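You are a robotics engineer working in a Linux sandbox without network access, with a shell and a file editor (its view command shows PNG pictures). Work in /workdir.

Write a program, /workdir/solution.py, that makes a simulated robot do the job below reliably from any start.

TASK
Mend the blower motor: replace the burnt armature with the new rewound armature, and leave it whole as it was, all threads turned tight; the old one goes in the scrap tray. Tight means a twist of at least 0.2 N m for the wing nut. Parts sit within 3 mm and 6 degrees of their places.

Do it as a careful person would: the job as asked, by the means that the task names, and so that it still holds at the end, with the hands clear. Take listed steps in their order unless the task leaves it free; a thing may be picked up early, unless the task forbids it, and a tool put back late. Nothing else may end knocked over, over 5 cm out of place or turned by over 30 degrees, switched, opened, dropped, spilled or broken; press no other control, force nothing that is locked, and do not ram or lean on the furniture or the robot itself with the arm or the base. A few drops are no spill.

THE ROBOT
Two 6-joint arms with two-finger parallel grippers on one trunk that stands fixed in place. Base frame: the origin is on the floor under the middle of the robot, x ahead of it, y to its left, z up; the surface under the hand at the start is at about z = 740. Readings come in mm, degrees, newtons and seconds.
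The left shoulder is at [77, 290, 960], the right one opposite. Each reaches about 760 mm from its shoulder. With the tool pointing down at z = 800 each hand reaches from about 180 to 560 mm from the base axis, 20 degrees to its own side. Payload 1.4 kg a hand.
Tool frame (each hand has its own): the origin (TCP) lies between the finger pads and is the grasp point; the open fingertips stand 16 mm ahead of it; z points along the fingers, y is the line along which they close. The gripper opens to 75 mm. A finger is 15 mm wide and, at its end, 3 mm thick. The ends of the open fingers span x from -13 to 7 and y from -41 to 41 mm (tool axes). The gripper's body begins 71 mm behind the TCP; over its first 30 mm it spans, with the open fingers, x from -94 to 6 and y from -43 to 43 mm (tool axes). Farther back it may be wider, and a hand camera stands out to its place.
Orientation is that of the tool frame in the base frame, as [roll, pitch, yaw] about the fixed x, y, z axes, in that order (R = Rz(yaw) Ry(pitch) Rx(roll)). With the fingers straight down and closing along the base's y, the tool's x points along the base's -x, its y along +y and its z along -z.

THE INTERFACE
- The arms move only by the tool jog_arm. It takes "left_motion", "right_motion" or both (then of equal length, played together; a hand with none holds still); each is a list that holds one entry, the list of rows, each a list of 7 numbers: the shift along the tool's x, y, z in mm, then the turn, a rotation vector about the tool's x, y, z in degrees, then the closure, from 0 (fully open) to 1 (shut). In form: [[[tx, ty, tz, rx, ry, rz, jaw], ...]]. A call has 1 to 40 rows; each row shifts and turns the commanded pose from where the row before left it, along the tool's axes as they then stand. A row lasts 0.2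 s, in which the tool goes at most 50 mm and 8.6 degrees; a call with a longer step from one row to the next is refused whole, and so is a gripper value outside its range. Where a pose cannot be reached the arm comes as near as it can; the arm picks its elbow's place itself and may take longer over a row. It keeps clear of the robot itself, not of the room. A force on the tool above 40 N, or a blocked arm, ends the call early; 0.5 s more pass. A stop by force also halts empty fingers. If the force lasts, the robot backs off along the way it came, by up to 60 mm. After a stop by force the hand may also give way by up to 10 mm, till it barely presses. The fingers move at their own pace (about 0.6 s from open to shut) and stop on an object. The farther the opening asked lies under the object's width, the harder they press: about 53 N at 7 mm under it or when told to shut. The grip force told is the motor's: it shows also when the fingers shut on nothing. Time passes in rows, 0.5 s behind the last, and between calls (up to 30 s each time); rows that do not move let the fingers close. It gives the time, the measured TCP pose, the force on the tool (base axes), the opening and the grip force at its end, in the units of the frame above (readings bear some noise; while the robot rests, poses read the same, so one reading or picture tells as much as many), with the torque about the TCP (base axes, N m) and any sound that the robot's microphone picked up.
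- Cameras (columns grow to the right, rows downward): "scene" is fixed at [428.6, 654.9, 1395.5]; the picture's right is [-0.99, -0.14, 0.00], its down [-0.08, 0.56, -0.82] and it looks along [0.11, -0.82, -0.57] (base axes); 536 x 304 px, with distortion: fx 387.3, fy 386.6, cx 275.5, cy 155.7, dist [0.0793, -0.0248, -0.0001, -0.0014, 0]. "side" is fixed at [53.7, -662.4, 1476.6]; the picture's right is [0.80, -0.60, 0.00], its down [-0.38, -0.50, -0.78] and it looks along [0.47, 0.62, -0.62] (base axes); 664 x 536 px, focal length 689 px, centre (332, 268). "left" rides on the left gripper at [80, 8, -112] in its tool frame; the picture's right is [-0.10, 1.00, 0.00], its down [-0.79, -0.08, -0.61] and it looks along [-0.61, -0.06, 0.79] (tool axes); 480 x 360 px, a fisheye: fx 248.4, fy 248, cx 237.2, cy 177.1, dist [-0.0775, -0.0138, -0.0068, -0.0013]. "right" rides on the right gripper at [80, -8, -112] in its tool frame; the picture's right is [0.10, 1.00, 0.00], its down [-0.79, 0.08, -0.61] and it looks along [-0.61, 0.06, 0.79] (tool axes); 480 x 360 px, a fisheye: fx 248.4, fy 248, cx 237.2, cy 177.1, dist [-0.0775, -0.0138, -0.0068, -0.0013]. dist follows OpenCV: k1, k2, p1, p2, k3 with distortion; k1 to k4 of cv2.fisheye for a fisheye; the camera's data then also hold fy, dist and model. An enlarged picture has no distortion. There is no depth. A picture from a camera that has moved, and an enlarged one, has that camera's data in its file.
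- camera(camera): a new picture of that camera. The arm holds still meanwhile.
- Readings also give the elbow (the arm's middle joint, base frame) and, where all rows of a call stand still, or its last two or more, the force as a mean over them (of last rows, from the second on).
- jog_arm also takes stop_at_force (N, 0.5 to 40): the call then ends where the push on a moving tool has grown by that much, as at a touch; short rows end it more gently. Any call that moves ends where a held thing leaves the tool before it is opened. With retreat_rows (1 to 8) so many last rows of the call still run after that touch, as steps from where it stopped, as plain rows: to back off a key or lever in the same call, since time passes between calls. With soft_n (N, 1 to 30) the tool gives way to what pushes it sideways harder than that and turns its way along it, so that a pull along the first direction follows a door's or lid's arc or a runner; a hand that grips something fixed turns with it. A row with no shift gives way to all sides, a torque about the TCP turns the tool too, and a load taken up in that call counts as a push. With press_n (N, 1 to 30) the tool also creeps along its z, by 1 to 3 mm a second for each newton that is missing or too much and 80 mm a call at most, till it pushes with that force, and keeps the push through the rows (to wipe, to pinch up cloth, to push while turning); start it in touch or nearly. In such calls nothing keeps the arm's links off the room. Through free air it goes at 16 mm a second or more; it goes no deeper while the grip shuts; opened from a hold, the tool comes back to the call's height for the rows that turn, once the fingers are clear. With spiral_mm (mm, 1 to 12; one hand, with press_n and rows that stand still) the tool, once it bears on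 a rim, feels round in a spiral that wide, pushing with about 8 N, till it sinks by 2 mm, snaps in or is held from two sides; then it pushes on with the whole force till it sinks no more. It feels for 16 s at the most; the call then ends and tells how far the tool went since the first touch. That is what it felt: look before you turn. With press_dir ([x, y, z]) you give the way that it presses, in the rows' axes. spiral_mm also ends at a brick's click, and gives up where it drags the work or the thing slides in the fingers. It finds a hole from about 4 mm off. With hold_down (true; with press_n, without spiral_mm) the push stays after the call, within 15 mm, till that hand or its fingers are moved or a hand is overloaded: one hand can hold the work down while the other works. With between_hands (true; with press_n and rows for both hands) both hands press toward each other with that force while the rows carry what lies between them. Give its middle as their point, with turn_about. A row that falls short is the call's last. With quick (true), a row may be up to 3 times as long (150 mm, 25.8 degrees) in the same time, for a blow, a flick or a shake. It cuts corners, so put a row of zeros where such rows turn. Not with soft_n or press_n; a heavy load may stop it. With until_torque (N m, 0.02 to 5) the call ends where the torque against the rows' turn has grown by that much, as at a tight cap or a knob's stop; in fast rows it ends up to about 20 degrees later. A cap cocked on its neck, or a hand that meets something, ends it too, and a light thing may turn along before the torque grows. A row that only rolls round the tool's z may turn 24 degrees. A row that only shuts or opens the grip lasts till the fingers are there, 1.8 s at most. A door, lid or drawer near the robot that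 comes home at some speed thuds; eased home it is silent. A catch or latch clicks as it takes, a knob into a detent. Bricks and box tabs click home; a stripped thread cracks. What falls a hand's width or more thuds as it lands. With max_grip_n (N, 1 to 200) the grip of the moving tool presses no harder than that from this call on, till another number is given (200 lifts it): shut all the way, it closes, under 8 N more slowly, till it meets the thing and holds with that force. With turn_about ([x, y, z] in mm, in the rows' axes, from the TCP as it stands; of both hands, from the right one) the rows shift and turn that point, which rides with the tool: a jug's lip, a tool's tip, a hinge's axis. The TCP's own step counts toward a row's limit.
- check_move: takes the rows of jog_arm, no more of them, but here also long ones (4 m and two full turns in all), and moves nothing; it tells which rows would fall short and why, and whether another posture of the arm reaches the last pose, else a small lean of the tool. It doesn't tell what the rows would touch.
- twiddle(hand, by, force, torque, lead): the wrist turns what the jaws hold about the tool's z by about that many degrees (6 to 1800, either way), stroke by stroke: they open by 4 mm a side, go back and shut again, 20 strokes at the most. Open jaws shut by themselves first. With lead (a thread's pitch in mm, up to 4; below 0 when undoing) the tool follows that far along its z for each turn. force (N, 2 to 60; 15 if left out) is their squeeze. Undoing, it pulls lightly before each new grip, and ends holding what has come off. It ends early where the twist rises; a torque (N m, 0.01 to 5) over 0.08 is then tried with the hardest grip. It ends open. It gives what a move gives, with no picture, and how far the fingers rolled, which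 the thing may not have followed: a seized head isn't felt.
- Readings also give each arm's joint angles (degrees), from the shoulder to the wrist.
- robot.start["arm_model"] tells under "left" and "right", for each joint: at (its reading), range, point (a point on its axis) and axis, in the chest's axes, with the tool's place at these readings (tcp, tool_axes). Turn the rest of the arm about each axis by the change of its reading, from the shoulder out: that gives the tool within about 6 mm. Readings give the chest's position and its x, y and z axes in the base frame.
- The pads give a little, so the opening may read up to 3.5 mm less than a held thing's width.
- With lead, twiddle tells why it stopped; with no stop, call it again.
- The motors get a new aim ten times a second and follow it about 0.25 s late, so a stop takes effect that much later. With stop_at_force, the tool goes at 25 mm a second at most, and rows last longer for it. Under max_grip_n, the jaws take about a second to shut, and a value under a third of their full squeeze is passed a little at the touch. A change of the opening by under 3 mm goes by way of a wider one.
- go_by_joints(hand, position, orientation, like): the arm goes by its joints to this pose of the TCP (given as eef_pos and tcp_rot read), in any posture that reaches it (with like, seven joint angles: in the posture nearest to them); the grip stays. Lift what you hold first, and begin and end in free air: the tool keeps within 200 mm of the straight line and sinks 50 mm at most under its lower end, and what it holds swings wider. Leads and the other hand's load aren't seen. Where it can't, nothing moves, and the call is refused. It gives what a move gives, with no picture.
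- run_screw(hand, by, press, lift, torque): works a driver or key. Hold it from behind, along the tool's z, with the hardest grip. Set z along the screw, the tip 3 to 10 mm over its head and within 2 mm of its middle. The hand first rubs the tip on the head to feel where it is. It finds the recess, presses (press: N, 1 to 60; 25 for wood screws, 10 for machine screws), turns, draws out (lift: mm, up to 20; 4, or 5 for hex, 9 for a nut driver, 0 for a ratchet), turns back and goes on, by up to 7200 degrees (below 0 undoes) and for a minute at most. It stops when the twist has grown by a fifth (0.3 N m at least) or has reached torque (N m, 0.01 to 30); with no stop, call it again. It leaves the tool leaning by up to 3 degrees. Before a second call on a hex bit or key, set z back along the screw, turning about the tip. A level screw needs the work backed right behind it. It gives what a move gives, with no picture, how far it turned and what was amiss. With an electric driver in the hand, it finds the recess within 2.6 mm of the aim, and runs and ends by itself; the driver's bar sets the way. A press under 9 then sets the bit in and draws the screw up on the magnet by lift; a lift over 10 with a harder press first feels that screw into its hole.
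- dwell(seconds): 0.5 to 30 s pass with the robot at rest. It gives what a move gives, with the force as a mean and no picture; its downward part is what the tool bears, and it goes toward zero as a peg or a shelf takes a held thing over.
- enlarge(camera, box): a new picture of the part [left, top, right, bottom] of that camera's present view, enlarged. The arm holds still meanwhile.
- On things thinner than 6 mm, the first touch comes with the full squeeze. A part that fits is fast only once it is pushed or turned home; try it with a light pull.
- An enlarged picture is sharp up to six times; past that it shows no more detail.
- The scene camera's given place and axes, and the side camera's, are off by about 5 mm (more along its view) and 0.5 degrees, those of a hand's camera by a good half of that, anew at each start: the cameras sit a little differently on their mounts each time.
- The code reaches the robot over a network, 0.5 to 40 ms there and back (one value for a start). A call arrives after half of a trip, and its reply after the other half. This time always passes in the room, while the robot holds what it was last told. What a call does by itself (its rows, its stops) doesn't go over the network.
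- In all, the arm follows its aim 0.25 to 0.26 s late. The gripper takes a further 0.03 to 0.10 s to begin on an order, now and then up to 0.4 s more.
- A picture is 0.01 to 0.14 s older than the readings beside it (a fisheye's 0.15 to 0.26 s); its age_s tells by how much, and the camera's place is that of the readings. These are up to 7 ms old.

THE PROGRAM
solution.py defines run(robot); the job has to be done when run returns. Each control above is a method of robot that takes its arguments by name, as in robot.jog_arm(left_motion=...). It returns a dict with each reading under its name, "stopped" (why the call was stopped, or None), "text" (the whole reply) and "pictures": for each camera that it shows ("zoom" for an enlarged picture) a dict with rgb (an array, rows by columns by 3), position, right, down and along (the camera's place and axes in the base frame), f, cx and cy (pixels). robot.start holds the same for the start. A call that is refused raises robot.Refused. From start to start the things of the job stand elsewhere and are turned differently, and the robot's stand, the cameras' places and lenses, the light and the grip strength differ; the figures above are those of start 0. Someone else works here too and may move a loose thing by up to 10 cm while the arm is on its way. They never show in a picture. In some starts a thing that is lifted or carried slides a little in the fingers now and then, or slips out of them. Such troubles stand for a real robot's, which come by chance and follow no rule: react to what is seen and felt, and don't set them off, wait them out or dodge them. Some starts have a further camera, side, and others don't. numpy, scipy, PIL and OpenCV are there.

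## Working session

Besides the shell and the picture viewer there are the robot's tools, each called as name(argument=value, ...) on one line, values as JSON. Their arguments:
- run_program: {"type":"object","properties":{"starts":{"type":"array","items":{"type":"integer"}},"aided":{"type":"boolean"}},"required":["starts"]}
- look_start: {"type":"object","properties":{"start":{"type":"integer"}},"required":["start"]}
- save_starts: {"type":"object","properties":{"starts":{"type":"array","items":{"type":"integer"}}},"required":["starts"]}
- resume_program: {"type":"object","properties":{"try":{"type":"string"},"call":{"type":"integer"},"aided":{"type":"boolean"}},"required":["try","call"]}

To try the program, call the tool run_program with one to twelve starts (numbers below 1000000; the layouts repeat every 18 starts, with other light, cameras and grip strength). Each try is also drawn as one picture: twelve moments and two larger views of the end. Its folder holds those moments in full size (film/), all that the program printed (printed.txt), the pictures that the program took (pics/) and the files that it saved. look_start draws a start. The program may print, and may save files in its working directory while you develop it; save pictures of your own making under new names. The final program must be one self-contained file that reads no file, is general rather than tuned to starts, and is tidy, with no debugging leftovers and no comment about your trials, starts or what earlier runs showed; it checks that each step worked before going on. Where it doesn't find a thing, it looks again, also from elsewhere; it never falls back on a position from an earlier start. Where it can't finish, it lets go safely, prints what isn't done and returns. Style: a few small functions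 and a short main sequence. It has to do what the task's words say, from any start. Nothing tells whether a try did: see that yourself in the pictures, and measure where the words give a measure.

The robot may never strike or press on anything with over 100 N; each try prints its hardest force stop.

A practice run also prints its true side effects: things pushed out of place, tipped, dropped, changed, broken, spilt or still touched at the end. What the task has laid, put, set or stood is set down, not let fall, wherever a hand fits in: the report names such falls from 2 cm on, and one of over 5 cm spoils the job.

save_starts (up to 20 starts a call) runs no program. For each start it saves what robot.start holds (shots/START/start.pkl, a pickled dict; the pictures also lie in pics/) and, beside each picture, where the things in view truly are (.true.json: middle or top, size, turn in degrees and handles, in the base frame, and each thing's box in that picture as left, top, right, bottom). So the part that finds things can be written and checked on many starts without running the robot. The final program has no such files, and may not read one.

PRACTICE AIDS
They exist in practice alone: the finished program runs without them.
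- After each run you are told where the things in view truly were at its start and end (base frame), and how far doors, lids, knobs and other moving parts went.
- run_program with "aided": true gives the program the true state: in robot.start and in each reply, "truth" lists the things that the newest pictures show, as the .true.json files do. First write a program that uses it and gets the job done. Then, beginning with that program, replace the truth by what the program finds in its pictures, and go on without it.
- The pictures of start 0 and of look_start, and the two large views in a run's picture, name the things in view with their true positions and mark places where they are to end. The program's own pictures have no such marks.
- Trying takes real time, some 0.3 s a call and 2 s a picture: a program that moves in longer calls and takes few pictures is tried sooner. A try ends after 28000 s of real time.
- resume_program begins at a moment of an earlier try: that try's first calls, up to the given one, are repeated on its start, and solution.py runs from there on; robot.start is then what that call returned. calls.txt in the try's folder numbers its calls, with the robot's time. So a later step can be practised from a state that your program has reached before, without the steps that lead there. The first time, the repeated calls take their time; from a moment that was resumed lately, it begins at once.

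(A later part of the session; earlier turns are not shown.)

```bash
cd /workdir && ls && ls src dev runs | head -80 && cat runs/018_start0/log.txt | tail -80
```

```text
__pycache__
build.sh
dev
my
pics
runs
shots
solution.py
src
start0
dev:
an3.py
base.py
bundle.py
dbg.py
err1.py
err2.py
err3.py
err4.py
err5.py
fing0.py
fing1.py
fric.py
geo0.py
geo1.py
geo2.py
geo3.py
kin.py
sheet.py
t1.py
vis0.py
x1.py
x2.py
x3.py
x4.py
x5.py
x6.py
x7.py

runs:
002_start0
003_start0
004_start0
006_start0
007_start0
008_start1
008_start13
008_start2
008_start3
009_start0
010_start0
011_start0
012_start0
012_start1
012_start2
012_start3
013_start0
014_start0
014_start3
015_start0
015_start3
016_start0
016_start3
017_start3
018_start0
018_start3

src:
a_frames.py
b_shapes.py
c_vision.py
d_arm.py
#86 131s pull at [494.4   22.89 860.21] [ 0.2   0.12  0.1   0.27  0.47 -0.01] F [-2.0, 1.2, -0.2] M [-0.08, -0.09, 0.01] o 12.3 53.3 q [ 33  60  41  68 104  44] b [-0.13  0.48 -0.99  0.43 -0.28 -0.07]
#88 135s back at [496.99  27.49 866.86] [ 0.96 -0.89  2.63 -0.01 -0.28 -0.09] F [4.6, -2.1, 1.7] M [-0.04, 0.07, -0.03] o 45.2 0.1 q [ 30  59  42  68  76 -45] b [-0.17  0.4  -0.74  0.19 -0.34 -0.05]
#91 138s shut at [495.28  29.95 862.01] [-0.75  1.57 -2.22  0.12  0.4  -0.05] F [0.9, -0.2, 0.2] M [0.04, -0.09, -0.03] o 30.7 53.3 q [ 30  59  43  68  76 -45] b [-0.11  0.27 -0.66  0.2  -0.34 -0.05]
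#92 140s turned at [490.24  22.47 862.23] [-2.38 -0.56 -2.25 -0.37  0.88 -0.28] F [0.5, -0.8, 1.0] M [-0.02, 0.0, -0.04] o 30.7 53.1 q [ 33  58  45  66 104  44] b [-0.11  0.27 -0.66  0.2  -0.34 -0.05]
#93 141s pull at [490.25  22.47 862.18] [ 0.01  0.01 -0.04 -0.03  0.48 -0.02] F [-3.1, 2.3, -0.6] M [-0.13, -0.05, -0.02] o 30.7 53.2 q [ 33  59  43  67 103  44] b [-0.11  0.27 -0.66  0.2  -0.34 -0.05]
   look turn [-0.12  0.02  0.2  -0.09  0.02  0.01] 0.86
   nut turn16_1452 [  0.19 -45.85 102.78   0.76  -0.63 102.52] 0.9
#96 145s back at [496.32  26.76 863.79] [-0.12  0.26  1.36 -0.08 -0.15 -0.03] F [-5.9, 3.0, -0.8] M [0.01, -0.08, 0.0] o 45.8 0.1 q [ 30  59  43  67  76 -45] b [-0.1   0.47 -0.9   0.31 -0.34 -0.03]
#97 147s shut at [496.19  26.17 864.09] [-0.25 -0.34  1.66 -0.04 -0.18 -0.12] F [-3.9, 2.3, -0.1] M [-0.05, -0.03, -0.02] o 12.3 53.2 q [ 30  59  43  67  76 -45] b [-0.1   0.47 -0.9   0.31 -0.34 -0.03]
#98 149s turned at [493.65  23.25 864.03] [-0.85 -0.2   1.34 -0.18  0.38 -0.33] F [2.5, -1.9, 1.3] M [-0.02, 0.0, -0.02] o 12.3 53.1 q [ 33  58  44  66 104  44] b [-0.1   0.47 -0.9   0.31 -0.34 -0.03]
#99 150s pull at [493.66  23.15 863.89] [ 0.01 -0.09 -0.14  0.05  0.23 -0.03] F [-4.2, 3.0, -1.7] M [-0.03, -0.07, 0.0] o 12.3 52.7 q [ 33  59  43  67 104  44] b [-0.1   0.47 -0.9   0.31 -0.34 -0.03]
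#101 154s back at [495.23  27.73 862.8 ] [-0.8  -0.65 -1.93 -0.04  0.01 -0.08] F [4.2, -1.2, 0.0] M [-0.03, -0.02, -0.01] o 45.2 0.0 q [ 30  58  44  67  76 -45] b [-0.14  0.57 -1.15  0.56 -0.32 -0.04]
#102 156s shut at [495.11  27.83 862.39] [-0.92 -0.56 -2.34  0.07  0.01 -0.08] F [1.0, -1.3, 0.4] M [0.01, 0.02, 0.0] o 30.8 52.7 q [ 30  58  44  67  76 -45] b [-0.14  0.57 -1.15  0.56 -0.32 -0.04]
#103 158s turned at [492.34  22.8  862.28] [-0.28 -0.23 -2.7   0.11  0.45 -0.23] F [-3.2, 2.4, -1.3] M [0.0, -0.07, -0.03] o 30.8 53.0 q [ 33  58  44  66 104  44] b [-0.14  0.57 -1.15  0.56 -0.32 -0.04]
#104 159s pull at [492.53  23.1  862.28] [ 0.2   0.3  -0.   -0.02  0.1   0.02] F [-3.1, 2.8, 0.4] M [-0.1, -0.03, -0.02] o 30.8 53.1 q [ 33  58  44  67 104  44] b [-0.14  0.57 -1.15  0.56 -0.32 -0.04]
#106 163s back at [496.01  26.86 861.42] [-0.43  0.36 -1.52  0.07  0.3   0.06] F [-2.2, 1.5, 0.6] M [-0.02, -0.01, -0.01] o 44.9 0.1 q [ 30  59  42  68  76 -45] b [-0.13  0.43 -1.03  0.45 -0.28 -0.06]
#107 164s shut at [495.92  26.36 863.01] [-0.53 -0.15  0.08  0.06  0.28 -0.01] F [-2.3, 1.6, -1.4] M [0.08, 0.0, -0.02] o 12.3 53.3 q [ 30  59  42  68  76 -45] b [-0.13  0.43 -1.03  0.45 -0.28 -0.06]
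#108 166s turned at [493.63  23.34 863.1 ] [-0.86 -0.1  -0.08 -0.16  0.45 -0.11] F [3.8, -1.4, 0.2] M [-0.07, 0.01, -0.03] o 12.3 52.8 q [ 33  58  44  67 104  44] b [-0.13  0.43 -1.03  0.45 -0.28 -0.06]
#109 167s pull at [493.92  23.77 862.87] [ 0.29  0.42 -0.23  0.09  0.22  0.01] F [-2.8, 2.0, -2.0] M [-0.02, -0.07, 0.0] o 12.3 53.3 q [ 33  59  43  67 104  44] b [-0.13  0.43 -1.03  0.45 -0.28 -0.06]
#111 171s back at [496.32  27.56 867.5 ] [ 0.3  -0.82  2.27 -0.11 -0.04  0.04] F [1.1, 0.2, -0.7] M [-0.01, 0.0, 0.02] o 45.2 0.0 q [ 30  59  42  68  76 -45] b [-0.15  0.35 -0.78  0.2  -0.25 -0.11]
#112 172s shut at [495.63  27.25 869.7 ] [-0.39 -1.13  4.47 -0.16  0.06 -0.  ] F [0.2, -0.3, 1.1] M [-0.03, -0.01, -0.02] o 30.6 52.9 q [ 30  59  42  69  76 -45] b [-0.15  0.35 -0.78  0.2  -0.25 -0.11]
#113 174s turned at [492.82  23.22 869.56] [ 0.2   0.19  4.08 -0.01 -0.13 -0.46] F [-2.9, 2.0, -0.4] M [0.0, 0.02, -0.03] o 30.6 52.7 q [ 33  57  44  67 104  44] b [-0.15  0.35 -0.78  0.2  -0.25 -0.11]
#114 175s pull at [493.24  24.02 870.02] [0.42 0.8  0.46 0.06 0.38 0.03] F [2.1, -1.8, -0.4] M [-0.06, -0.01, 0.03] o 30.6 52.6 q [ 33  58  43  68 104  44] b [-0.15  0.35 -0.78  0.2  -0.25 -0.11]
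   look turn [ 0.18  0.52 -0.01  0.01  0.    0.02] 0.89
   nut turn20_1812 [  0.25 -45.89 103.77   0.77  -0.77 103.65] 0.93
#117 179s back at [496.44  26.93 864.63] [-0.    0.42  1.19  0.13  0.    0.07] F [-4.5, 2.9, -0.2] M [-0.02, -0.02, -0.04] o 45.5 0.1 q [ 30  59  42  68  76 -45] b [-0.15  0.33 -0.6   0.01 -0.32 -0.13]
#118 180s shut at [496.27  26.03 864.87] [-0.17 -0.47  1.43 -0.16  0.07  0.01] F [-1.6, 1.7, -1.1] M [0.01, -0.02, 0.03] o 12.3 53.0 q [ 30  59  42  68  76 -45] b [-0.15  0.33 -0.6   0.01 -0.32 -0.13]
#119 182s turned at [494.37  23.38 865.13] [-0.13 -0.07  1.45 -0.34  0.3  -0.32] F [4.3, -2.7, 2.9] M [-0.04, 0.02, -0.05] o 12.3 52.9 q [ 33  58  44  66 104  44] b [-0.15  0.33 -0.6   0.01 -0.32 -0.13]
#120 183s pull at [494.56  23.58 864.88] [ 0.2   0.21 -0.26  0.14  0.35 -0.04] F [-5.2, 3.7, -3.8] M [-0.03, -0.09, -0.03] o 12.3 52.6 q [ 33  59  42  67 104  44] b [-0.15  0.33 -0.6   0.01 -0.32 -0.13]
#122 187s back at [497.84  27.8  868.56] [ 1.81 -0.58  2.83 -0.4  -0.46 -0.01] F [4.8, -2.7, 1.1] M [0.05, 0.06, -0.01] o 45.2 0.1 q [ 30  58  43  68  76 -45] b [-0.1   0.44 -0.53  0.11 -0.24 -0.11]
#125 191s shut at [494.84  28.51 864.24] [-1.19  0.13 -1.49  0.12  0.34 -0.08] F [1.3, -0.4, 0.1] M [0.0, 0.03, 0.0] o 30.7 52.9 q [ 30  59  43  68  76 -45] b [-0.07  0.43 -0.97  0.46 -0.18 -0.11]
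#126 193s turned at [490.8   22.86 864.37] [-1.82 -0.16 -1.6  -0.37  0.73 -0.38] F [-2.8, 2.1, -1.3] M [-0.02, 0.02, -0.02] o 30.7 52.9 q [ 33  58  45  66 104  44] b [-0.07  0.43 -0.97  0.46 -0.18 -0.11]
#127 194s pull at [490.91  23.18 864.44] [ 0.11  0.31  0.06  0.06  0.26 -0.  ] F [-1.3, -0.8, -1.2] M [-0.11, -0.02, 0.02] o 30.7 53.1 q [ 33  58  44  67 103  44] b [-0.07  0.43 -0.97  0.46 -0.18 -0.11]
#129 197s back at [496.13  27.05 864.8 ] [-0.31  0.54  0.86 -0.06 -0.14  0.03] F [-3.1, 1.5, -0.3] M [0.01, -0.04, -0.01] o 44.7 0.1 q [ 30  59  43  67  76 -45] b [-0.06  0.68 -1.22  0.68 -0.19 -0.11]
#130 199s shut at [495.46  27.02 864.19] [-0.98  0.51  0.25 -0.04 -0.04  0.01] F [-0.1, -0.2, 0.4] M [0.0, -0.03, -0.04] o 12.3 52.9 q [ 30  58  43  67  76 -45] b [-0.06  0.68 -1.22  0.68 -0.19 -0.11]
#131 201s turned at [492.79  22.52 863.77] [-1.71 -0.92 -0.42 -0.09  0.91 -0.52] F [-6.7, 4.4, -0.1] M [-0.12, -0.13, -0.07] o 12.3 53.2 q [ 33  59  42  68 104  44] b [-0.06  0.68 -1.22  0.68 -0.19 -0.11]
#132 202s pull at [492.88  22.64 864.12] [0.1  0.12 0.35 0.1  0.28 0.05] F [-4.7, 3.5, -0.8] M [-0.08, -0.12, -0.03] o 12.3 52.4 q [ 33  60  41  69 104  44] b [-0.06  0.68 -1.22  0.68 -0.19 -0.11]
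#134 206s back at [494.87  27.7  868.68] [-1.16 -0.68  2.45  0.01  0.12 -0.04] F [-0.8, 0.2, 0.6] M [0.01, 0.01, -0.02] o 45.2 0.1 q [ 30  59  42  68  76 -45] b [-0.12  0.7  -0.98  0.43 -0.18 -0.15]
#135 207s shut at [495.26  27.8  868.57] [-0.77 -0.59  2.35  0.05 -0.   -0.06] F [-0.1, 0.2, 0.3] M [0.04, 0.03, -0.01] o 30.6 53.1 q [ 30  58  42  68  76 -45] b [-0.12  0.7  -0.98  0.43 -0.18 -0.15]
#136 209s turned at [491.95  22.59 868.32] [-0.67 -0.44  1.84 -0.03  0.22  0.17] F [0.0, -0.8, 1.9] M [0.0, -0.05, 0.04] o 30.6 53.1 q [ 33  58  44  67 104  45] b [-0.12  0.7  -0.98  0.43 -0.18 -0.15]
#137 210s pull at [491.54  22.47 869.67] [-0.41 -0.11  1.35  0.14  0.21 -0.03] F [-3.8, 2.1, -1.1] M [-0.01, -0.02, 0.0] o 30.6 53.0 q [ 33  58  43  68 104  45] b [-0.12  0.7  -0.98  0.43 -0.18 -0.15]
   look turn [-0.17 -0.4  -0.07  0.    0.05 -0.02] 0.88
   nut turn24_2172 [  0.28 -45.98 104.81   0.79  -0.9  103.49] 0.9
#140 215s back at [495.2   26.48 865.44] [-1.24 -0.03  1.    0.06 -0.02 -0.09] F [-4.1, 1.9, -0.5] M [0.01, -0.03, -0.02] o 44.6 0.1 q [ 30  59  43  68  76 -45] b [-0.16  0.92 -1.23  0.5  -0.2  -0.14]
#141 216s shut at [495.6   26.99 864.95] [-0.84  0.48  0.52 -0.01 -0.07 -0.05] F [-0.7, 1.4, 0.1] M [0.04, 0.01, 0.04] o 12.3 52.7 q [ 30  59  43  68  76 -45] b [-0.16  0.92 -1.23  0.5  -0.2  -0.14]
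#142 218s turned at [493.46  23.51 864.38] [-1.04  0.07 -0.31 -0.22  0.44 -0.07] F [-3.1, 2.2, 0.8] M [-0.02, 0.01, -0.03] o 12.3 52.5 q [ 33  58  44  67 104  44] b [-0.16  0.92 -1.23  0.5  -0.2  -0.14]
#143 219s pull at [493.24  23.33 864.97] [-0.22 -0.18  0.59  0.    0.18  0.01] F [-3.4, 2.7, 0.2] M [0.02, -0.07, 0.04] o 12.3 53.1 q [ 33  59  43  67 104  44] b [-0.16  0.92 -1.23  0.5  -0.2  -0.14]
#145 223s back at [495.01  29.26 867.47] [-1.02  0.88  0.74  0.26  0.39  0.05] F [-3.2, 2.5, 0.1] M [-0.01, -0.01, -0.02] o 45.2 0.0 q [ 30  59  42  69  76 -45] b [-0.15  0.76 -0.98  0.25 -0.23 -0.14]
#146 224s shut at [495.21  29.17 867.51] [-0.82  0.79  0.78  0.19  0.22  0.07] F [1.0, -1.5, 0.8] M [0.02, 0.06, 0.07] o 30.6 53.1 q [ 30  59  42  69  76 -45] b [-0.15  0.76 -0.98  0.25 -0.23 -0.14]
#147 226s turned at [491.13  22.55 867.8 ] [-1.49 -0.48  0.82 -0.16  0.44  0.04] F [-3.4, 2.5, 0.3] M [-0.02, -0.04, 0.01] o 30.6 52.8 q [ 33  58  44  67 104  45] b [-0.15  0.76 -0.98  0.25 -0.23 -0.14]
#148 227s pull at [491.32  23.25 870.16] [0.19 0.7  2.36 0.14 0.22 0.03] F [-2.1, 2.9, -1.3] M [-0.02, -0.03, -0.02] o 30.6 53.7 q [ 33  58  42  68 104  45] b [-0.15  0.76 -0.98  0.25 -0.23 -0.14]
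#150 231s back at [497.01  27.02 866.52] [ 0.57  0.52  1.58  0.03 -0.15  0.  ] F [-2.0, 0.6, -0.9] M [0.0, 0.0, 0.02] o 45.6 0.0 q [ 30  59  42  68  76 -45] b [-0.13  0.79 -0.87  0.15 -0.27 -0.11]
#151 232s shut at [496.21  26.61 866.54] [-0.23  0.1   1.6  -0.15 -0.   -0.07] F [0.8, -0.7, 0.7] M [0.0, 0.01, 0.0] o 12.3 53.2 q [ 30  59  42  68  76 -45] b [-0.13  0.79 -0.87  0.15 -0.27 -0.11]
#152 234s turned at [494.03  23.32 866.  ] [-0.46 -0.13  0.82 -0.26  0.1   0.21] F [-2.7, 1.3, 0.4] M [-0.03, 0.0, 0.02] o 12.3 53.2 q [ 33  58  44  67 104  45] b [-0.13  0.79 -0.87  0.15 -0.27 -0.11]
#153 235s pull at [493.24  23.4  866.69] [-0.79  0.08  0.69  0.04  0.22 -0.05] F [-1.5, 0.5, -0.6] M [-0.02, 0.01, 0.01] o 12.3 53.2 q [ 33  58  43  67 104  45] b [-0.13  0.79 -0.87  0.15 -0.27 -0.11]
#155 239s back at [494.81  27.47 865.32] [-1.22 -0.92 -1.91  0.06  0.23  0.07] F [-4.6, 1.8, -0.9] M [-0.03, 0.01, 0.01] o 45.2 0.1 q [ 30  59  43  68  76 -45] b [-0.2   0.75 -1.    0.24 -0.26 -0.22]
#156 240s shut at [496.1   27.42 865.36] [ 0.07 -0.97 -1.87 -0.03 -0.07  0.13] F [0.6, -0.7, -0.7] M [0.02, 0.01, 0.02] o 30.6 53.1 q [ 30  59  43  68  76 -45] b [-0.2   0.75 -1.    0.24 -0.26 -0.22]
#157 242s turned at [492.15  23.68 869.15] [-0.47  0.65  1.67 -0.36  0.32 -0.02] F [-3.8, 2.2, -0.3] M [-0.04, 0.04, 0.02] o 30.6 52.9 q [ 33  58  44  67 104  44] b [-0.2   0.75 -1.    0.24 -0.26 -0.22]
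#158 243s pull at [491.65  24.76 870.9 ] [-0.5   1.08  1.75  0.18  0.38  0.09] F [-1.6, 1.1, -0.2] M [-0.01, 0.01, 0.0] o 30.6 53.5 q [ 33  58  43  68 104  44] b [-0.2   0.75 -1.    0.24 -0.26 -0.22]
   look turn [-0.35 -0.26 -0.49  0.11  0.05 -0.03] 0.88
   nut turn28_2532 [  0.27 -45.87 104.81   0.55  -1.06 100.02] 0.87
#161 247s back at [495.48  26.   865.57] [-0.97 -0.51  0.13  0.04  0.   -0.05] F [-4.5, 1.9, -1.6] M [-0.03, -0.01, 0.01] o 44.6 0.0 q [ 30  59  42  68  76 -45] b [-0.25  0.87 -1.21  0.32 -0.29 -0.24]
#162 249s shut at [496.37  26.32 865.27] [-0.08 -0.19 -0.16  0.12 -0.25 -0.03] F [1.0, 0.3, 0.5] M [0.01, -0.04, 0.0] o 12.3 53.1 q [ 30  59  42  68  76 -45] b [-0.25  0.87 -1.21  0.32 -0.29 -0.24]
   !! 163 jog_arm ['stopped in row 8 (left hand): the held thing left the tool; the commanded pose is now the measured one']
#163 251s turned at [477.63  19.05 865.83] [-16.86  -4.4    0.15  -0.07   3.4   -2.6 ] F [4.2, -3.1, 0.5] M [0.02, 0.03, 0.0] o 0.0 40.1 q [ 34  58  44  69 102  43] b [0. 0. 0. 0. 0. 0.]
#164 252s pull at [476.9   19.72 865.68] [-0.73  0.67 -0.15  0.38  0.11  0.01] F [-1.1, -0.6, -0.1] M [-0.03, 0.05, 0.02] o 0.0 41.0 q [ 34  58  44  70 102  43] b [0. 0. 0. 0. 0. 0.]
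#166 256s back at [497.64  30.03 868.68] [ 1.61  1.65  0.95  0.4  -0.64  0.2 ] F [1.7, -1.4, -0.5] M [0.02, 0.0, 0.01] o 44.9 0.0 q [ 30  58  43  68  76 -45] b [ 0.01  0.21 -0.25  0.25 -0.25 -0.01]
#169 259s shut at [496.37  28.03 867.16] [ 0.34 -0.35 -0.57 -0.04  0.14  0.  ] F [-3.9, 2.2, 0.2] M [-0.05, -0.09, 0.03] o 13.3 52.9 q [ 30  59  42  69  76 -45] b [ 0.01  0.17 -0.19  0.26 -0.48 -0.01]
#170 261s turned at [494.08  23.52 870.27] [ 1.46  0.49  2.29 -0.14 -0.36  0.19] F [-2.0, 1.0, -0.8] M [-0.05, 0.0, -0.01] o 13.3 53.3 q [ 33  58  44  67 105  45] b [ 0.01  0.17 -0.19  0.26 -0.48 -0.01]
#171 262s pull at [493.97  24.32 871.26] [-0.11  0.81  0.98  0.04  0.16  0.11] F [-3.0, 1.6, -1.2] M [-0.04, 0.01, -0.01] o 13.3 53.0 q [ 33  58  43  67 104  45] b [ 0.01  0.17 -0.19  0.26 -0.48 -0.01]
   !! 172 jog_arm ['heard: thud']
#173 266s back at [497.56  26.54 865.79] [ 1.12  0.03 -0.15  0.09 -0.57 -0.04] F [4.9, -2.6, 1.3] M [0.05, 0.04, -0.01] o 45.2 0.1 q [ 30  59  42  67  76 -45] b [-0.01  0.39 -0.44  0.51 -0.65  0.02]
#174 267s shut at [496.77  26.62 865.87] [ 0.32  0.12 -0.07  0.12 -0.26  0.05] F [-2.4, 0.7, -0.3] M [0.02, 0.01, 0.0] o 5.3 52.8 q [ 30  59  42  68  76 -45] b [-0.01  0.39 -0.44  0.51 -0.65  0.02]
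   !! 175 jog_arm ['stopped in row 7 (left hand): the held thing left the tool; the commanded pose is now the measured one']
#175 269s turned at [496.63  23.13 868.46] [  2.14  -0.32   2.27  -0.41  -0.16 -16.68] F [2.4, -1.0, -0.3] M [-0.01, 0.01, -0.01] o 0.0 31.7 q [32 56 48 61 99 28] b [0. 0. 0. 0. 0. 0.]
#176 270s pull at [495.63  23.6  871.82] [-1.    0.47  3.36  0.19  0.3  -0.02] F [-1.7, 1.1, -1.3] M [0.03, -0.01, 0.0] o 0.0 31.1 q [32 56 47 62 99 28] b [0. 0. 0. 0. 0. 0.]
free? 2802.5
#177 271s lift at [494.74  23.97 881.79] [-1.89  0.84 13.33  0.36  0.52 -0.04] F [-4.6, 2.6, -1.1] M [-0.02, -0.02, -0.01] o 0.0 31.1 q [33 56 44 65 99 28] b [ 0.   -0.04  0.09 -0.19  0.    0.  ]
   look lifted [-0.02 -0.71  0.14 -0.09 -0.01 -0.17] 0.9
   nut lifted [ -1.89 -44.77 118.21   1.21  -0.06  -5.53] 0.18
```

```bash
cd /workdir && cat src/a_frames.py src/b_shapes.py
```

```text
from functools import cached_property

import cv2
import numpy as np
from scipy.spatial import ConvexHull
from scipy.spatial.transform import Rotation

inv, norm = np.linalg.inv, np.linalg.norm
TABLE = 740.0


class Trouble(Exception):
    """A step did not work."""


# ---------------------------------------------------------------- poses (mm, degrees; all take stacks)

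def frame(shift=(0, 0, 0), turn=(0, 0, 0)):
    """The pose with this position and rotation vector."""
    shift, turn = np.broadcast_arrays(np.array(shift, float), np.array(turn, float))
    T = np.zeros(shift.shape[:-1] + (4, 4))
    rotation = Rotation.from_rotvec(np.radians(turn).reshape(-1, 3))
    T[..., :3, :3] = rotation.as_matrix().reshape(shift.shape + (3,))
    T[..., :3, 3], T[..., 3, 3] = shift, 1
    return T


def spin(angle):
    return frame(turn=np.multiply.outer(angle, (0, 0, 1)))


def up(height):
    return frame(np.multiply.outer(height, (0, 0, 1)))


def apply(T, points):
    return points @ T[..., :3, :3].swapaxes(-1, -2) + T[..., None, :3, 3]


def gap(A, B):
    """The shift and turn, in base axes, that lead from pose A to pose B."""
    shift = B[..., :3, 3] - A[..., :3, 3]
    R = (B[..., :3, :3] @ A[..., :3, :3].swapaxes(-1, -2)).reshape(-1, 3, 3)
    return np.concatenate([shift, np.degrees(Rotation.from_matrix(R).as_rotvec()).reshape(shift.shape)], -1)


def moved(T, step):
    """Pose T after a shift and a turn about its own origin, both in base axes."""
    out = frame(turn=step[..., 3:]) @ T
    out[..., :3, 3] = T[..., :3, 3] + step[..., :3]
    return out


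def pointing(point, yaw, lean):
    """A tool pose with the fingers down, their tips swung towards the direction yaw by lean."""
    return frame(point) @ spin(yaw) @ frame(turn=np.multiply.outer(180 - np.asarray(lean), (0, 1, 0)))


# ---------------------------------------------------------------- solids

def rod(radius, low, high, x=0, y=0, top=None, sides=32):
    angle = (np.arange(sides) + .5) * 2 * np.pi / sides
    return np.vstack([np.c_[x + r * np.cos(angle), y + r * np.sin(angle), np.full(sides, z)]
                      for r, z in ((radius, low), (top or radius, high))])


def block(xs, ys, zs):
    return np.array([(x, y, z) for x in xs for y in ys for z in zs], float)


class Shape:
    """A solid of convex pieces, each given as (stuff, corners). Stuff "vague" hides things but shows no edges."""

    def __init__(self, *pieces):
        self.stuff = np.array([stuff for stuff, _ in pieces])
        self.corners = np.vstack([corners for _, corners in pieces])
        self.middle = (self.corners.min(0) + self.corners.max(0)) / 2
        self.planes, self.bounds, edges = [], [], []
        for i, (stuff, corners) in enumerate(pieces):
            hull = ConvexHull(corners)
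            self.planes.append(np.unique(hull.equations.round(5), axis=0))
            self.bounds.append((corners.min(0), corners.max(0)))
            normals = hull.equations[:, :3]
            for (face, j), other in np.ndenumerate(hull.neighbors):
                if other > face and normals[face] @ normals[other] < .9999:
                    edges.append([*corners[np.delete(hull.simplices[face], j)], normals[face], normals[other], [i] * 3])
        self.starts, self.ends, self.left, self.right, piece = np.array(edges).swapaxes(0, 1)
        self.piece = piece[:, 0].astype(int)

    def hides(self, eye, points, swell=None):
        """Which points lie behind this solid, seen from eye."""
        hidden = np.zeros(len(points), bool)
        for i, planes in enumerate(self.planes):
            rate = (points - eye) @ planes[:, :3].T
            meet = ((-.15 if swell is None else swell[:, i, None]) - planes @ np.r_[eye, 1]) / (rate + 1e-12)
            hidden |= np.where(rate < 0, meet, 0).max(1) < np.minimum(np.where(rate > 0, meet, 1).min(1), 1)
        return hidden

    def outline(self, eye, spacing):
        """Points along the edges that eye sees, and the edges' directions there."""
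        left, right = (((eye - self.starts) * n).sum(1) > 0 for n in (self.left, self.right))
        sharp = (self.left * self.right).sum(1) < .8
        edge = np.flatnonzero(((left != right) | left & sharp) & (self.stuff[self.piece] != "vague"))
        lengths = np.cumsum(norm(self.ends[edge] - self.starts[edge], axis=1))
        along = np.arange(spacing / 2, lengths[-1], spacing)
        k = np.searchsorted(lengths, along)
        ways = self.ends[edge[k]] - self.starts[edge[k]]
        ways /= norm(ways, axis=1)[:, None]
        points, own = self.ends[edge[k]] - (lengths[k] - along)[:, None] * ways, self.piece[edge[k], None]
        seamless = (own != np.arange(len(self.stuff))) & (self.stuff[own] == self.stuff)
        seen = ~self.hides(eye, points, np.where(seamless, .1, -.15))
        return points[seen], ways[seen]

    def distance(self, points):
        """How far the points lie outside (at most 20 mm is told)."""
        out = np.full(points.shape[:-1], 20.0)
        for planes, (low, high) in zip(self.planes, self.bounds):
            near = ((points > low - 20) & (points < high + 20)).all(-1)
            out[near] = np.minimum(out[near], (points[near] @ planes[:, :3].T + planes[:, 3]).max(1))
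        return out


SIDES = (-1, 1)
STUD_Y, BRIDGE_Z, NUT_Z, STUD_TOP, BEARING_Z = 46, 91, 99, 107.5, 10
STATOR = Shape(
    ("blue", block((-49.5, 49.5), (-74.5, 74.5), (0, 7))), ("label", block((-47.9, -34), (-35, 35), (6, 7.3))),
    ("olive", rod(30.7, 7, 56.5, sides=48)), ("dark", rod(28.4, 55, 56.8, sides=48)),
    *[("steel", rod(6.5, 7, BRIDGE_Z, y=STUD_Y * s)) for s in SIDES],
    *[("steel", rod(3, BRIDGE_Z, STUD_TOP, y=STUD_Y * s)) for s in SIDES],
    *[("olive", block((-9, 9), (27 * s, 54 * s), (51.7, 56.2))) for s in SIDES],
    *[("steel", rod(4.45, 7, 9.7, 38.3 * s, 63 * t, sides=6)) for s in SIDES for t in SIDES])
BRIDGE = Shape(
    ("grey", block((-10.6, 10.6), (-46, 46), (0, 8))), ("grey", rod(15.1, 0, 8)), ("brass", rod(10.9, 8, 15.5)),
    *[("grey", rod(11.4, 0, 8, y=STUD_Y * s)) for s in SIDES],
    *[("dark", block((-6.6, 6.6), (17 * s, 34 * s), (-16, 0))) for s in SIDES])
WING = [(3.2, 1), (11.7, 5.1), (15.6, 10.5), (15.6, 16.7), (11, 17.5), (3.2, 4.2)]
NUT = Shape(("brass", rod(7.1, 0, 8.5)),
            *[("brass", np.array([(r * s, y, z) for r, z in WING for y in (-1.64, 1.64)])) for s in SIDES])
ARMATURE = Shape(
    ("steel", rod(4, 0, 111.3)), ("core", rod(22.3, 18, 49.3, sides=48)), ("copper", rod(13.6, 55, 75.8)),
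    ("white", rod(7.2, 75.8, 79.4)), ("vague", rod(21.5, 49.3, 61, top=17)), ("vague", rod(14, 10, 18, top=20)))
REST = Shape(("wood", block((-30, 30), (-75, 75), (0, 8))),
             *[("disc", rod(24.5, 8, 18, y=45 * s, sides=48)) for s in SIDES],
             *[("hole", rod(6, 17, 18.2, y=45 * s)) for s in SIDES])
HAND_BODY = Shape(("vague", block((-94, 8), (-60, 60), (-120, -52))))


def fingers(opening):
    levels = [(16, -.3, 2.75), (-9.4, .67, 7.34), (-60, 4.1, 28.7)]
    return Shape(*[("rubber", np.array([
        (x, s * (opening / 2 + y), z) for z, inner, outer in pair
        for x, y in ((6.5, inner), (6.5, outer), (.9 * z - 20.2, inner), (.9 * z - 20.2, inner + 2))]))
        for s in SIDES for pair in (levels[:2], levels[1:])])


class Thing:
    """A solid and where it is believed to be."""

    def __init__(self, name, shape, pose=None):
        self.name, self.shape, self.pose = name, shape, pose

    @property
    def middle(self):
        return apply(self.pose, self.shape.middle[None])[0]

    @property
    def corners(self):
        return apply(self.pose, self.shape.corners)
```

```bash
cd /workdir && cat src/c_vision.py src/d_arm.py
```

```text
# ---------------------------------------------------------------- fitting solids to the edges in a picture

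class Picture:
    """An enlarged (so undistorted) picture, taken from the camera pose eye."""

    def __init__(self, data, eye):
        self.rgb, self.eye = np.asarray(data["rgb"]), eye
        self.focal, self.centre = data["f"], np.array([data["cx"], data["cy"]]) - .5
        self.size = np.array(self.rgb.shape[1::-1])
        self.smooth = cv2.GaussianBlur(np.sqrt(self.rgb.astype(np.float32) + 8), (0, 0), .8)

    def project(self, points):
        p = (points - self.eye[:3, 3]) @ self.eye[:3, :3]
        return p[..., :2] / np.maximum(p[..., 2:], 1e-3) * self.focal + self.centre

    def shows(self, points, others):
        pixels = self.project(points)
        seen = ((pixels > 3) & (pixels < self.size - 4)).all(1)
        for other in others:
            back = inv(other.pose)
            seen[seen] = ~other.shape.hides((back @ self.eye)[:3, 3], apply(back, points[seen]))
        return seen

    def outline(self, shape, pose, others, spacing=4):
        """Edge points of a solid that should show, their pixels and the edges' normals there."""
        eye = (inv(pose) @ self.eye)[:3, 3]
        points, ways = shape.outline(eye, spacing * norm(eye - shape.middle) / self.focal)
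        points, ways = apply(pose, points), ways @ pose[:3, :3].T
        seen = self.shows(points, others)
        pixels = self.project(points[seen])
        normals = (self.project(points[seen] + .1 * ways[seen]) - pixels) @ [[0, 1], [-1, 0]]
        return points[seen], pixels, normals / (norm(normals, axis=1)[:, None] + 1e-12)

    def edge_near(self, pixels, normals, reach):
        """How far along each normal the likeliest edge lies, and how clear it is (0 to 1)."""
        steps = np.arange(-reach - 2, reach + 3)
        line = pixels[:, None] + steps[:, None] * normals[:, None]
        beside = (normals @ [[0, 1], [-1, 0]])[:, None]
        colour = sum(cv2.remap(self.smooth, (line + k * beside).astype(np.float32), None, cv2.INTER_LINEAR,
                               borderMode=cv2.BORDER_REPLICATE) for k in (-1.5, 0, 1.5)) / 3
        slope = norm(colour[:, 2:] - colour[:, :-2], axis=2)
        peak = (slope[:, 1:-1] >= slope[:, 2:]) & (slope[:, 1:-1] > slope[:, :-2])
        best = (np.sqrt(slope[:, 1:-1]) * np.exp(-(steps[2:-2] / reach) ** 2) * peak).argmax(1)
        a, b, c = (slope[np.arange(len(best)), best + k] for k in range(3))
        offset = best - reach + np.clip(.5 * (a - c) / (a - 2 * b + c - 1e-9), -1, 1)
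        return offset, np.clip((b - .25) / .6, 0, 1) * peak.any(1)

    @cached_property
    def edge_distances(self):
        """For each of twelve directions, the distance of every pixel to an edge that runs so."""
        gx, gy = cv2.Sobel(self.smooth, -1, 1, 0), cv2.Sobel(self.smooth, -1, 0, 1)
        xx, xy, yy = (gx * gx).sum(2), (gx * gy).sum(2), (gy * gy).sum(2)
        angle, strength = np.arctan2(2 * xy, xx - yy) / 2, 125 * np.sqrt(xx + yy)
        edges = cv2.Canny(*((strength * f(angle)).astype(np.int16) for f in (np.cos, np.sin)), 200, 400, L2gradient=True)
        return np.array([cv2.distanceTransform(np.uint8((edges == 0) | (np.cos(2 * angle - k * np.pi / 6) < .86)),
                                               cv2.DIST_L2, 3) for k in range(12)])


def spread(*sigmas, axes=np.eye(4)):
    """The covariance of a shift and a turn with these spreads along the axes of a pose."""
    R = np.kron(np.eye(2), axes[:3, :3])
    return R @ np.diag(np.square(sigmas)) @ R.T


def about(pivot, step):
    """The motion that turns about the point pivot, then shifts."""
    return frame(pivot + step[..., :3], step[..., 3:]) @ frame(-pivot)


def search(picture, shape, pose, others, cov, pivot):
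    """The step, drawn from cov, that lays the outline best on the picture's edges."""
    rng = np.random.default_rng(0)
    points, _, normals = (a[::1 + len(a) // 200] for a in picture.outline(shape, pose, others, 5))
    way = np.round(np.arctan2(normals[:, 1], normals[:, 0]) * 12 / np.pi).astype(int) % 12
    root = np.linalg.cholesky(cov).T
    draws = rng.normal(size=(2400, 6))
    for level, blur in enumerate((12, 9, 6, 4, 3, 2.5, 2)):
        pixels = np.clip(picture.project(apply(about(pivot, draws @ root), points)).round(), 0, picture.size - 1).astype(int)
        near = 1 / (1 + (picture.edge_distances[way, pixels[..., 1], pixels[..., 0]] / blur) ** 2)
        best = draws[np.argsort(.001 * (draws ** 2).sum(1) * len(points) - near.sum(1))[:30]]
        draws = np.vstack([best, np.repeat(best, 30, 0) + rng.normal(size=(900, 6)) * .35 * .7 ** level])
    return best[0] @ root


def fit(picture, shape, pose, others, cov, pivot):
    """The step about pivot that brings a solid onto its edges; the share of edges met; the step's information."""
    step = search(picture, shape, pose, others, cov, pivot)
    for reach in (8, 8, 6, 4, 4, 3, 3):
        points, pixels, normals = picture.outline(shape, about(pivot, step) @ pose, others)
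        if len(points) < 30:
            return step, 0, None
        offset, clear = picture.edge_near(pixels, normals, reach)
        nudged = picture.project(apply(about(pivot + step[:3], np.eye(6) * .01), points))
        J = ((nudged - pixels) * normals).sum(2).T / .01
        change = np.zeros(6)
        for _ in range(6):
            weighed = J.T * clear / (1 + ((offset - J @ change) * 5 / reach) ** 2) / 3
            change = np.linalg.solve(weighed @ J + inv(cov), weighed @ offset - inv(cov) @ step)
        step = gap(np.eye(4), moved(frame(step[:3], step[3:]), change))
    return step, np.mean(clear * (abs(offset - J @ change) < 1.5)), weighed @ J


def enlarge(robot, camera, lens, pixels, margin):
    """An enlarged picture of the square round these pixels (counted from the lens's centre)."""
    size = np.array(np.shape(lens["rgb"])[1::-1])
    pixels = np.clip(pixels + [lens["cx"], lens["cy"]], 0, size)
    half = np.clip(np.ptp(pixels, axis=0).max() / 2 + margin, 35, 160)
    middle = np.clip((pixels.min(0) + pixels.max(0)) / 2, half, size - half)
    box = np.clip(np.r_[middle - half, middle + half].round(), 0, np.r_[size, size])
    return robot.enlarge(camera=camera, box=box.astype(int).tolist())["pictures"]["zoom"]


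# ---------------------------------------------------------------- the arms

class Arm:
    """One arm. Joint angles q are those of the readings; true(q) tells where the tool then really is."""
    JOINTS = [0, 1, 3, 4, 5, 6]
    # Spread of the reading errors: pose in base axes, pose in tool axes, joint offsets, sag per N m.
    # How far a command has to lead each joint before friction lets it move.
    STICK = np.array([.15, .65, .45, .4, .27, .33])
    DOUBT = np.r_[5, 5, 5, 2, 2, 2, 2, 2, 2, 1, 1, 1, [2] * 6, 0, .2, .2, .5, .5, .5]
    WANDER = spread(.5, .5, .5, .12, .12, .12)

    def __init__(self, robot, side):
        self.robot, self.side = robot, side
        start = robot.start
        model = start["arm_model"][side]
        chest = frame(start["chest position"])
        chest[:3, :3] = np.transpose(start["chest axes"])
        self.zero, self.range, points, axes = (np.array(model[k])[self.JOINTS] for k in ("at", "range", "point", "axis"))
        self.range[2, 0] = 24
        self.points, self.axes = apply(chest, points), axes @ chest[:3, :3].T / norm(axes, axis=1)[:, None]
        self.tool = chest @ frame(model["tcp"], Rotation.from_matrix(np.transpose(model["tool_axes"])).as_rotvec(degrees=True))
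        self.errors, self.cov = np.zeros(len(self.DOUBT)), np.diag(self.DOUBT ** 2)
        self.read(start)
        self.command, self.bias, self.jaw = self.chain(self.q)[0], np.zeros(6), min(self.opening, 75)
        self.lens = start["pictures"][side]
        mirror = 1 if side == "left" else -1
        self.mount = frame((80, 8 * mirror, -112), (-28.42, -31.36, 91.78))
        if side == "right":
            self.mount = np.diag([1, -1, 1, 1]) @ frame((80, 8, -112), (-28.42, -31.36, 91.78)) @ np.diag([-1, 1, 1, 1])

    def chain(self, q):
        """Tool pose, Jacobian and weight torques of the faultless arm."""
        turns = frame(turn=(q - self.zero)[..., None] * self.axes)
        turns[..., :3, 3] = self.points - (turns[..., :3, :3] @ self.points[..., None])[..., 0]
        for j in range(1, 6):
            turns[..., j, :, :] = turns[..., j - 1, :, :] @ turns[..., j, :, :]
        T = turns[..., 5, :, :] @ self.tool
        points = (turns[..., :3, :3] @ self.points[..., None])[..., 0] + turns[..., :3, 3]
        axes = (turns[..., :3, :3] @ self.axes[..., None])[..., 0]
        J = np.concatenate([np.radians(np.cross(axes, T[..., None, :3, 3] - points)), axes], -1).swapaxes(-1, -2)
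        masses = ((points[..., 2:3, :], 2), (points[..., 3:4, :], 3), (apply(T, np.array([[-45, 0, -140.]])), 6))
        torque = sum((np.cross(at - points, (0, 0, -.01)) * axes).sum(-1) * (np.arange(6) < n) for at, n in masses)
        return T, J, torque

    def true(self, q):
        e = self.errors
        bent = q + e[12:18] + e[18:24] * self.chain(q)[2]
        return moved(self.chain(bent)[0] @ frame(e[6:9], e[9:12]), e[:6])

    @property
    def pose(self):
        return self.true(self.q)

    def solve(self, T, q=None, rounds=16, margin=1):
        """Joint angles, so many degrees inside their range, that bring the tool truly to T; and whether they do."""
        q = np.broadcast_to(self.q if q is None else q, T.shape[:-2] + (6,))
        weight = np.array([1, 1, 1, 4, 4, 4])
        for _ in range(rounds):
            J = self.chain(q)[1] * weight[:, None]
            miss = gap(self.true(q), T) * weight
            step = np.linalg.solve(J.swapaxes(-1, -2) @ J + .01 * np.eye(6), J.swapaxes(-1, -2) @ miss[..., None])[..., 0]
            step /= np.maximum(1, abs(step).max(-1, keepdims=True) / 30)
            q = np.clip(q + step, self.range[:, 0] + margin, self.range[:, 1] - margin)
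        return q, norm(gap(self.true(q), T) * weight, axis=-1) < .5

    def read(self, reply):
        self.reply = reply
        value = lambda name: reply[f"{self.side}_{name}"]
        self.opening = value("opening")
        T = frame(value("eef_pos"), Rotation.from_euler("xyz", value("tcp_rot"), degrees=True).as_rotvec(degrees=True))
        q = np.array(value("joint angles"))[self.JOINTS]
        near, J, _ = self.chain(q)
        self.q = q + np.linalg.solve(J.T @ J + np.eye(6), J.T @ gap(near, T))

    def send(self, commands, jaw=None, quick=False):
        """Play the commanded joint angles, a row each where that is allowed; then set the fingers."""
        rows = []
        for T in self.chain(np.array(commands))[0]:
            step = gap(self.command, T)
            parts = int(max(norm(step[:3]) / 49, norm(step[3:]) / (25 if quick else 8.5))) + 1
            for _ in range(parts):
                before, self.command = self.command, moved(self.command, step / parts)
                rows.append([*gap(np.eye(4), inv(before) @ self.command).tolist(), 1 - self.jaw / 75])
        if jaw is not None:
            self.jaw = jaw
            rows.append([0] * 6 + [1 - jaw / 75])
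        for i in range(0, len(rows), 40):
            self.read(self.robot.jog_arm(**{self.side + "_motion": [rows[i:i + 40]]}, quick=quick))
            if self.reply["stopped"]:
                self.command, self.bias = self.chain(self.q)[0], np.zeros(6)
                break

    def jump(self, q):
        T = self.chain(q)[0]
        self.read(self.robot.go_by_joints(hand=self.side, position=T[:3, 3].tolist(), like=np.insert(q, 2, 0).tolist(),
                                          orientation=Rotation.from_matrix(T[:3, :3]).as_euler("xyz", degrees=True).tolist()))
        self.command, self.bias = T, np.zeros(6)

    def follow(self, path, jaw=None, free=True, relax=True, quick=False):
        """Lead the joints along a path; in free air, learn from where they stop."""
        steps = np.diff(np.vstack([self.q, path]), axis=0)
        ways = np.zeros_like(steps)
        for i, step in enumerate(steps):
            ways[i] = np.where(abs(step) > .02, np.sign(step), ways[i - 1] * (i > 0))
        commands = path + self.bias + ways * self.STICK
        self.send([*commands, commands[-1]] + [path[-1] + self.bias] * relax, jaw, quick)
        if free:
            self.bias += np.clip(path[-1] - self.q, -.5, .5) * .5 * abs(ways[-1])

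    def line(self, T, mm=20, degrees=6):
        """Joint angles along the straight line to T, a row apart."""
        start = self.pose
        step = gap(start, T)
        rows = int(max(norm(step[:3]) / mm, norm(step[3:]) / degrees)) + 1
        return self.trace(moved(start, np.outer(np.arange(1, rows + 1) / rows, step)))

    def trace(self, poses):
        path, reached = self.solve(poses)
        if not reached.all():
            raise Trouble(f"the {self.side} arm cannot follow a path")
        return path

    def settle(self, T, within=1.0, tries=6):
        """Bring the tool to T through free air."""
        q = self.trace(T[None])[0]
        lever = norm(self.chain(q)[1][:3], axis=0) + 1
        for _ in range(tries):
            miss = gap(self.pose, T)
            if norm(miss * [1, 1, .6, .7, .7, .7]) < within:
                break
            self.follow(np.where(abs(q - self.q) * lever > .3 * within, q, self.q)[None])

    def grip(self, opening):
        self.send([self.q + self.bias], opening)

    @property
    def sensitivity(self):
        T, J, torque = self.chain(self.q)
        return np.hstack([np.eye(6), np.kron(np.eye(2), T[:3, :3]), J, J * torque])

    @property
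    def doubt(self):
        """The covariance of the tool's true pose."""
        return self.sensitivity @ self.cov @ self.sensitivity.T + self.WANDER

    def learn(self, step, cov):
        """Take in that the tool was seen this far from where it was thought to be."""
        self.cov[:6, :6] += self.WANDER
        H = self.sensitivity
        gain = self.cov @ H.T @ inv(H @ self.cov @ H.T + cov)
        self.errors += gain @ step
        self.cov -= gain @ H @ self.cov

    @property
    def hand(self):
        return [Thing("fingers", fingers(self.opening), self.pose), Thing("hand", HAND_BODY, self.pose)]

    def look(self, points, margin=10):
        """An enlarged picture of the points from the hand's camera."""
        eye = self.pose @ self.mount
        seen = apply(inv(eye), points)
        radius = norm(seen[:, :2], axis=1)[:, None] + 1e-9
        angle = np.minimum(np.arctan2(radius, seen[:, 2:]), 1.1)
        pixels = seen[:, :2] / radius * angle * (1 + self.lens["dist"][0] * angle ** 2) * self.lens["f"]
        return Picture(enlarge(self.robot, self.side, self.lens, pixels, margin), eye)
```

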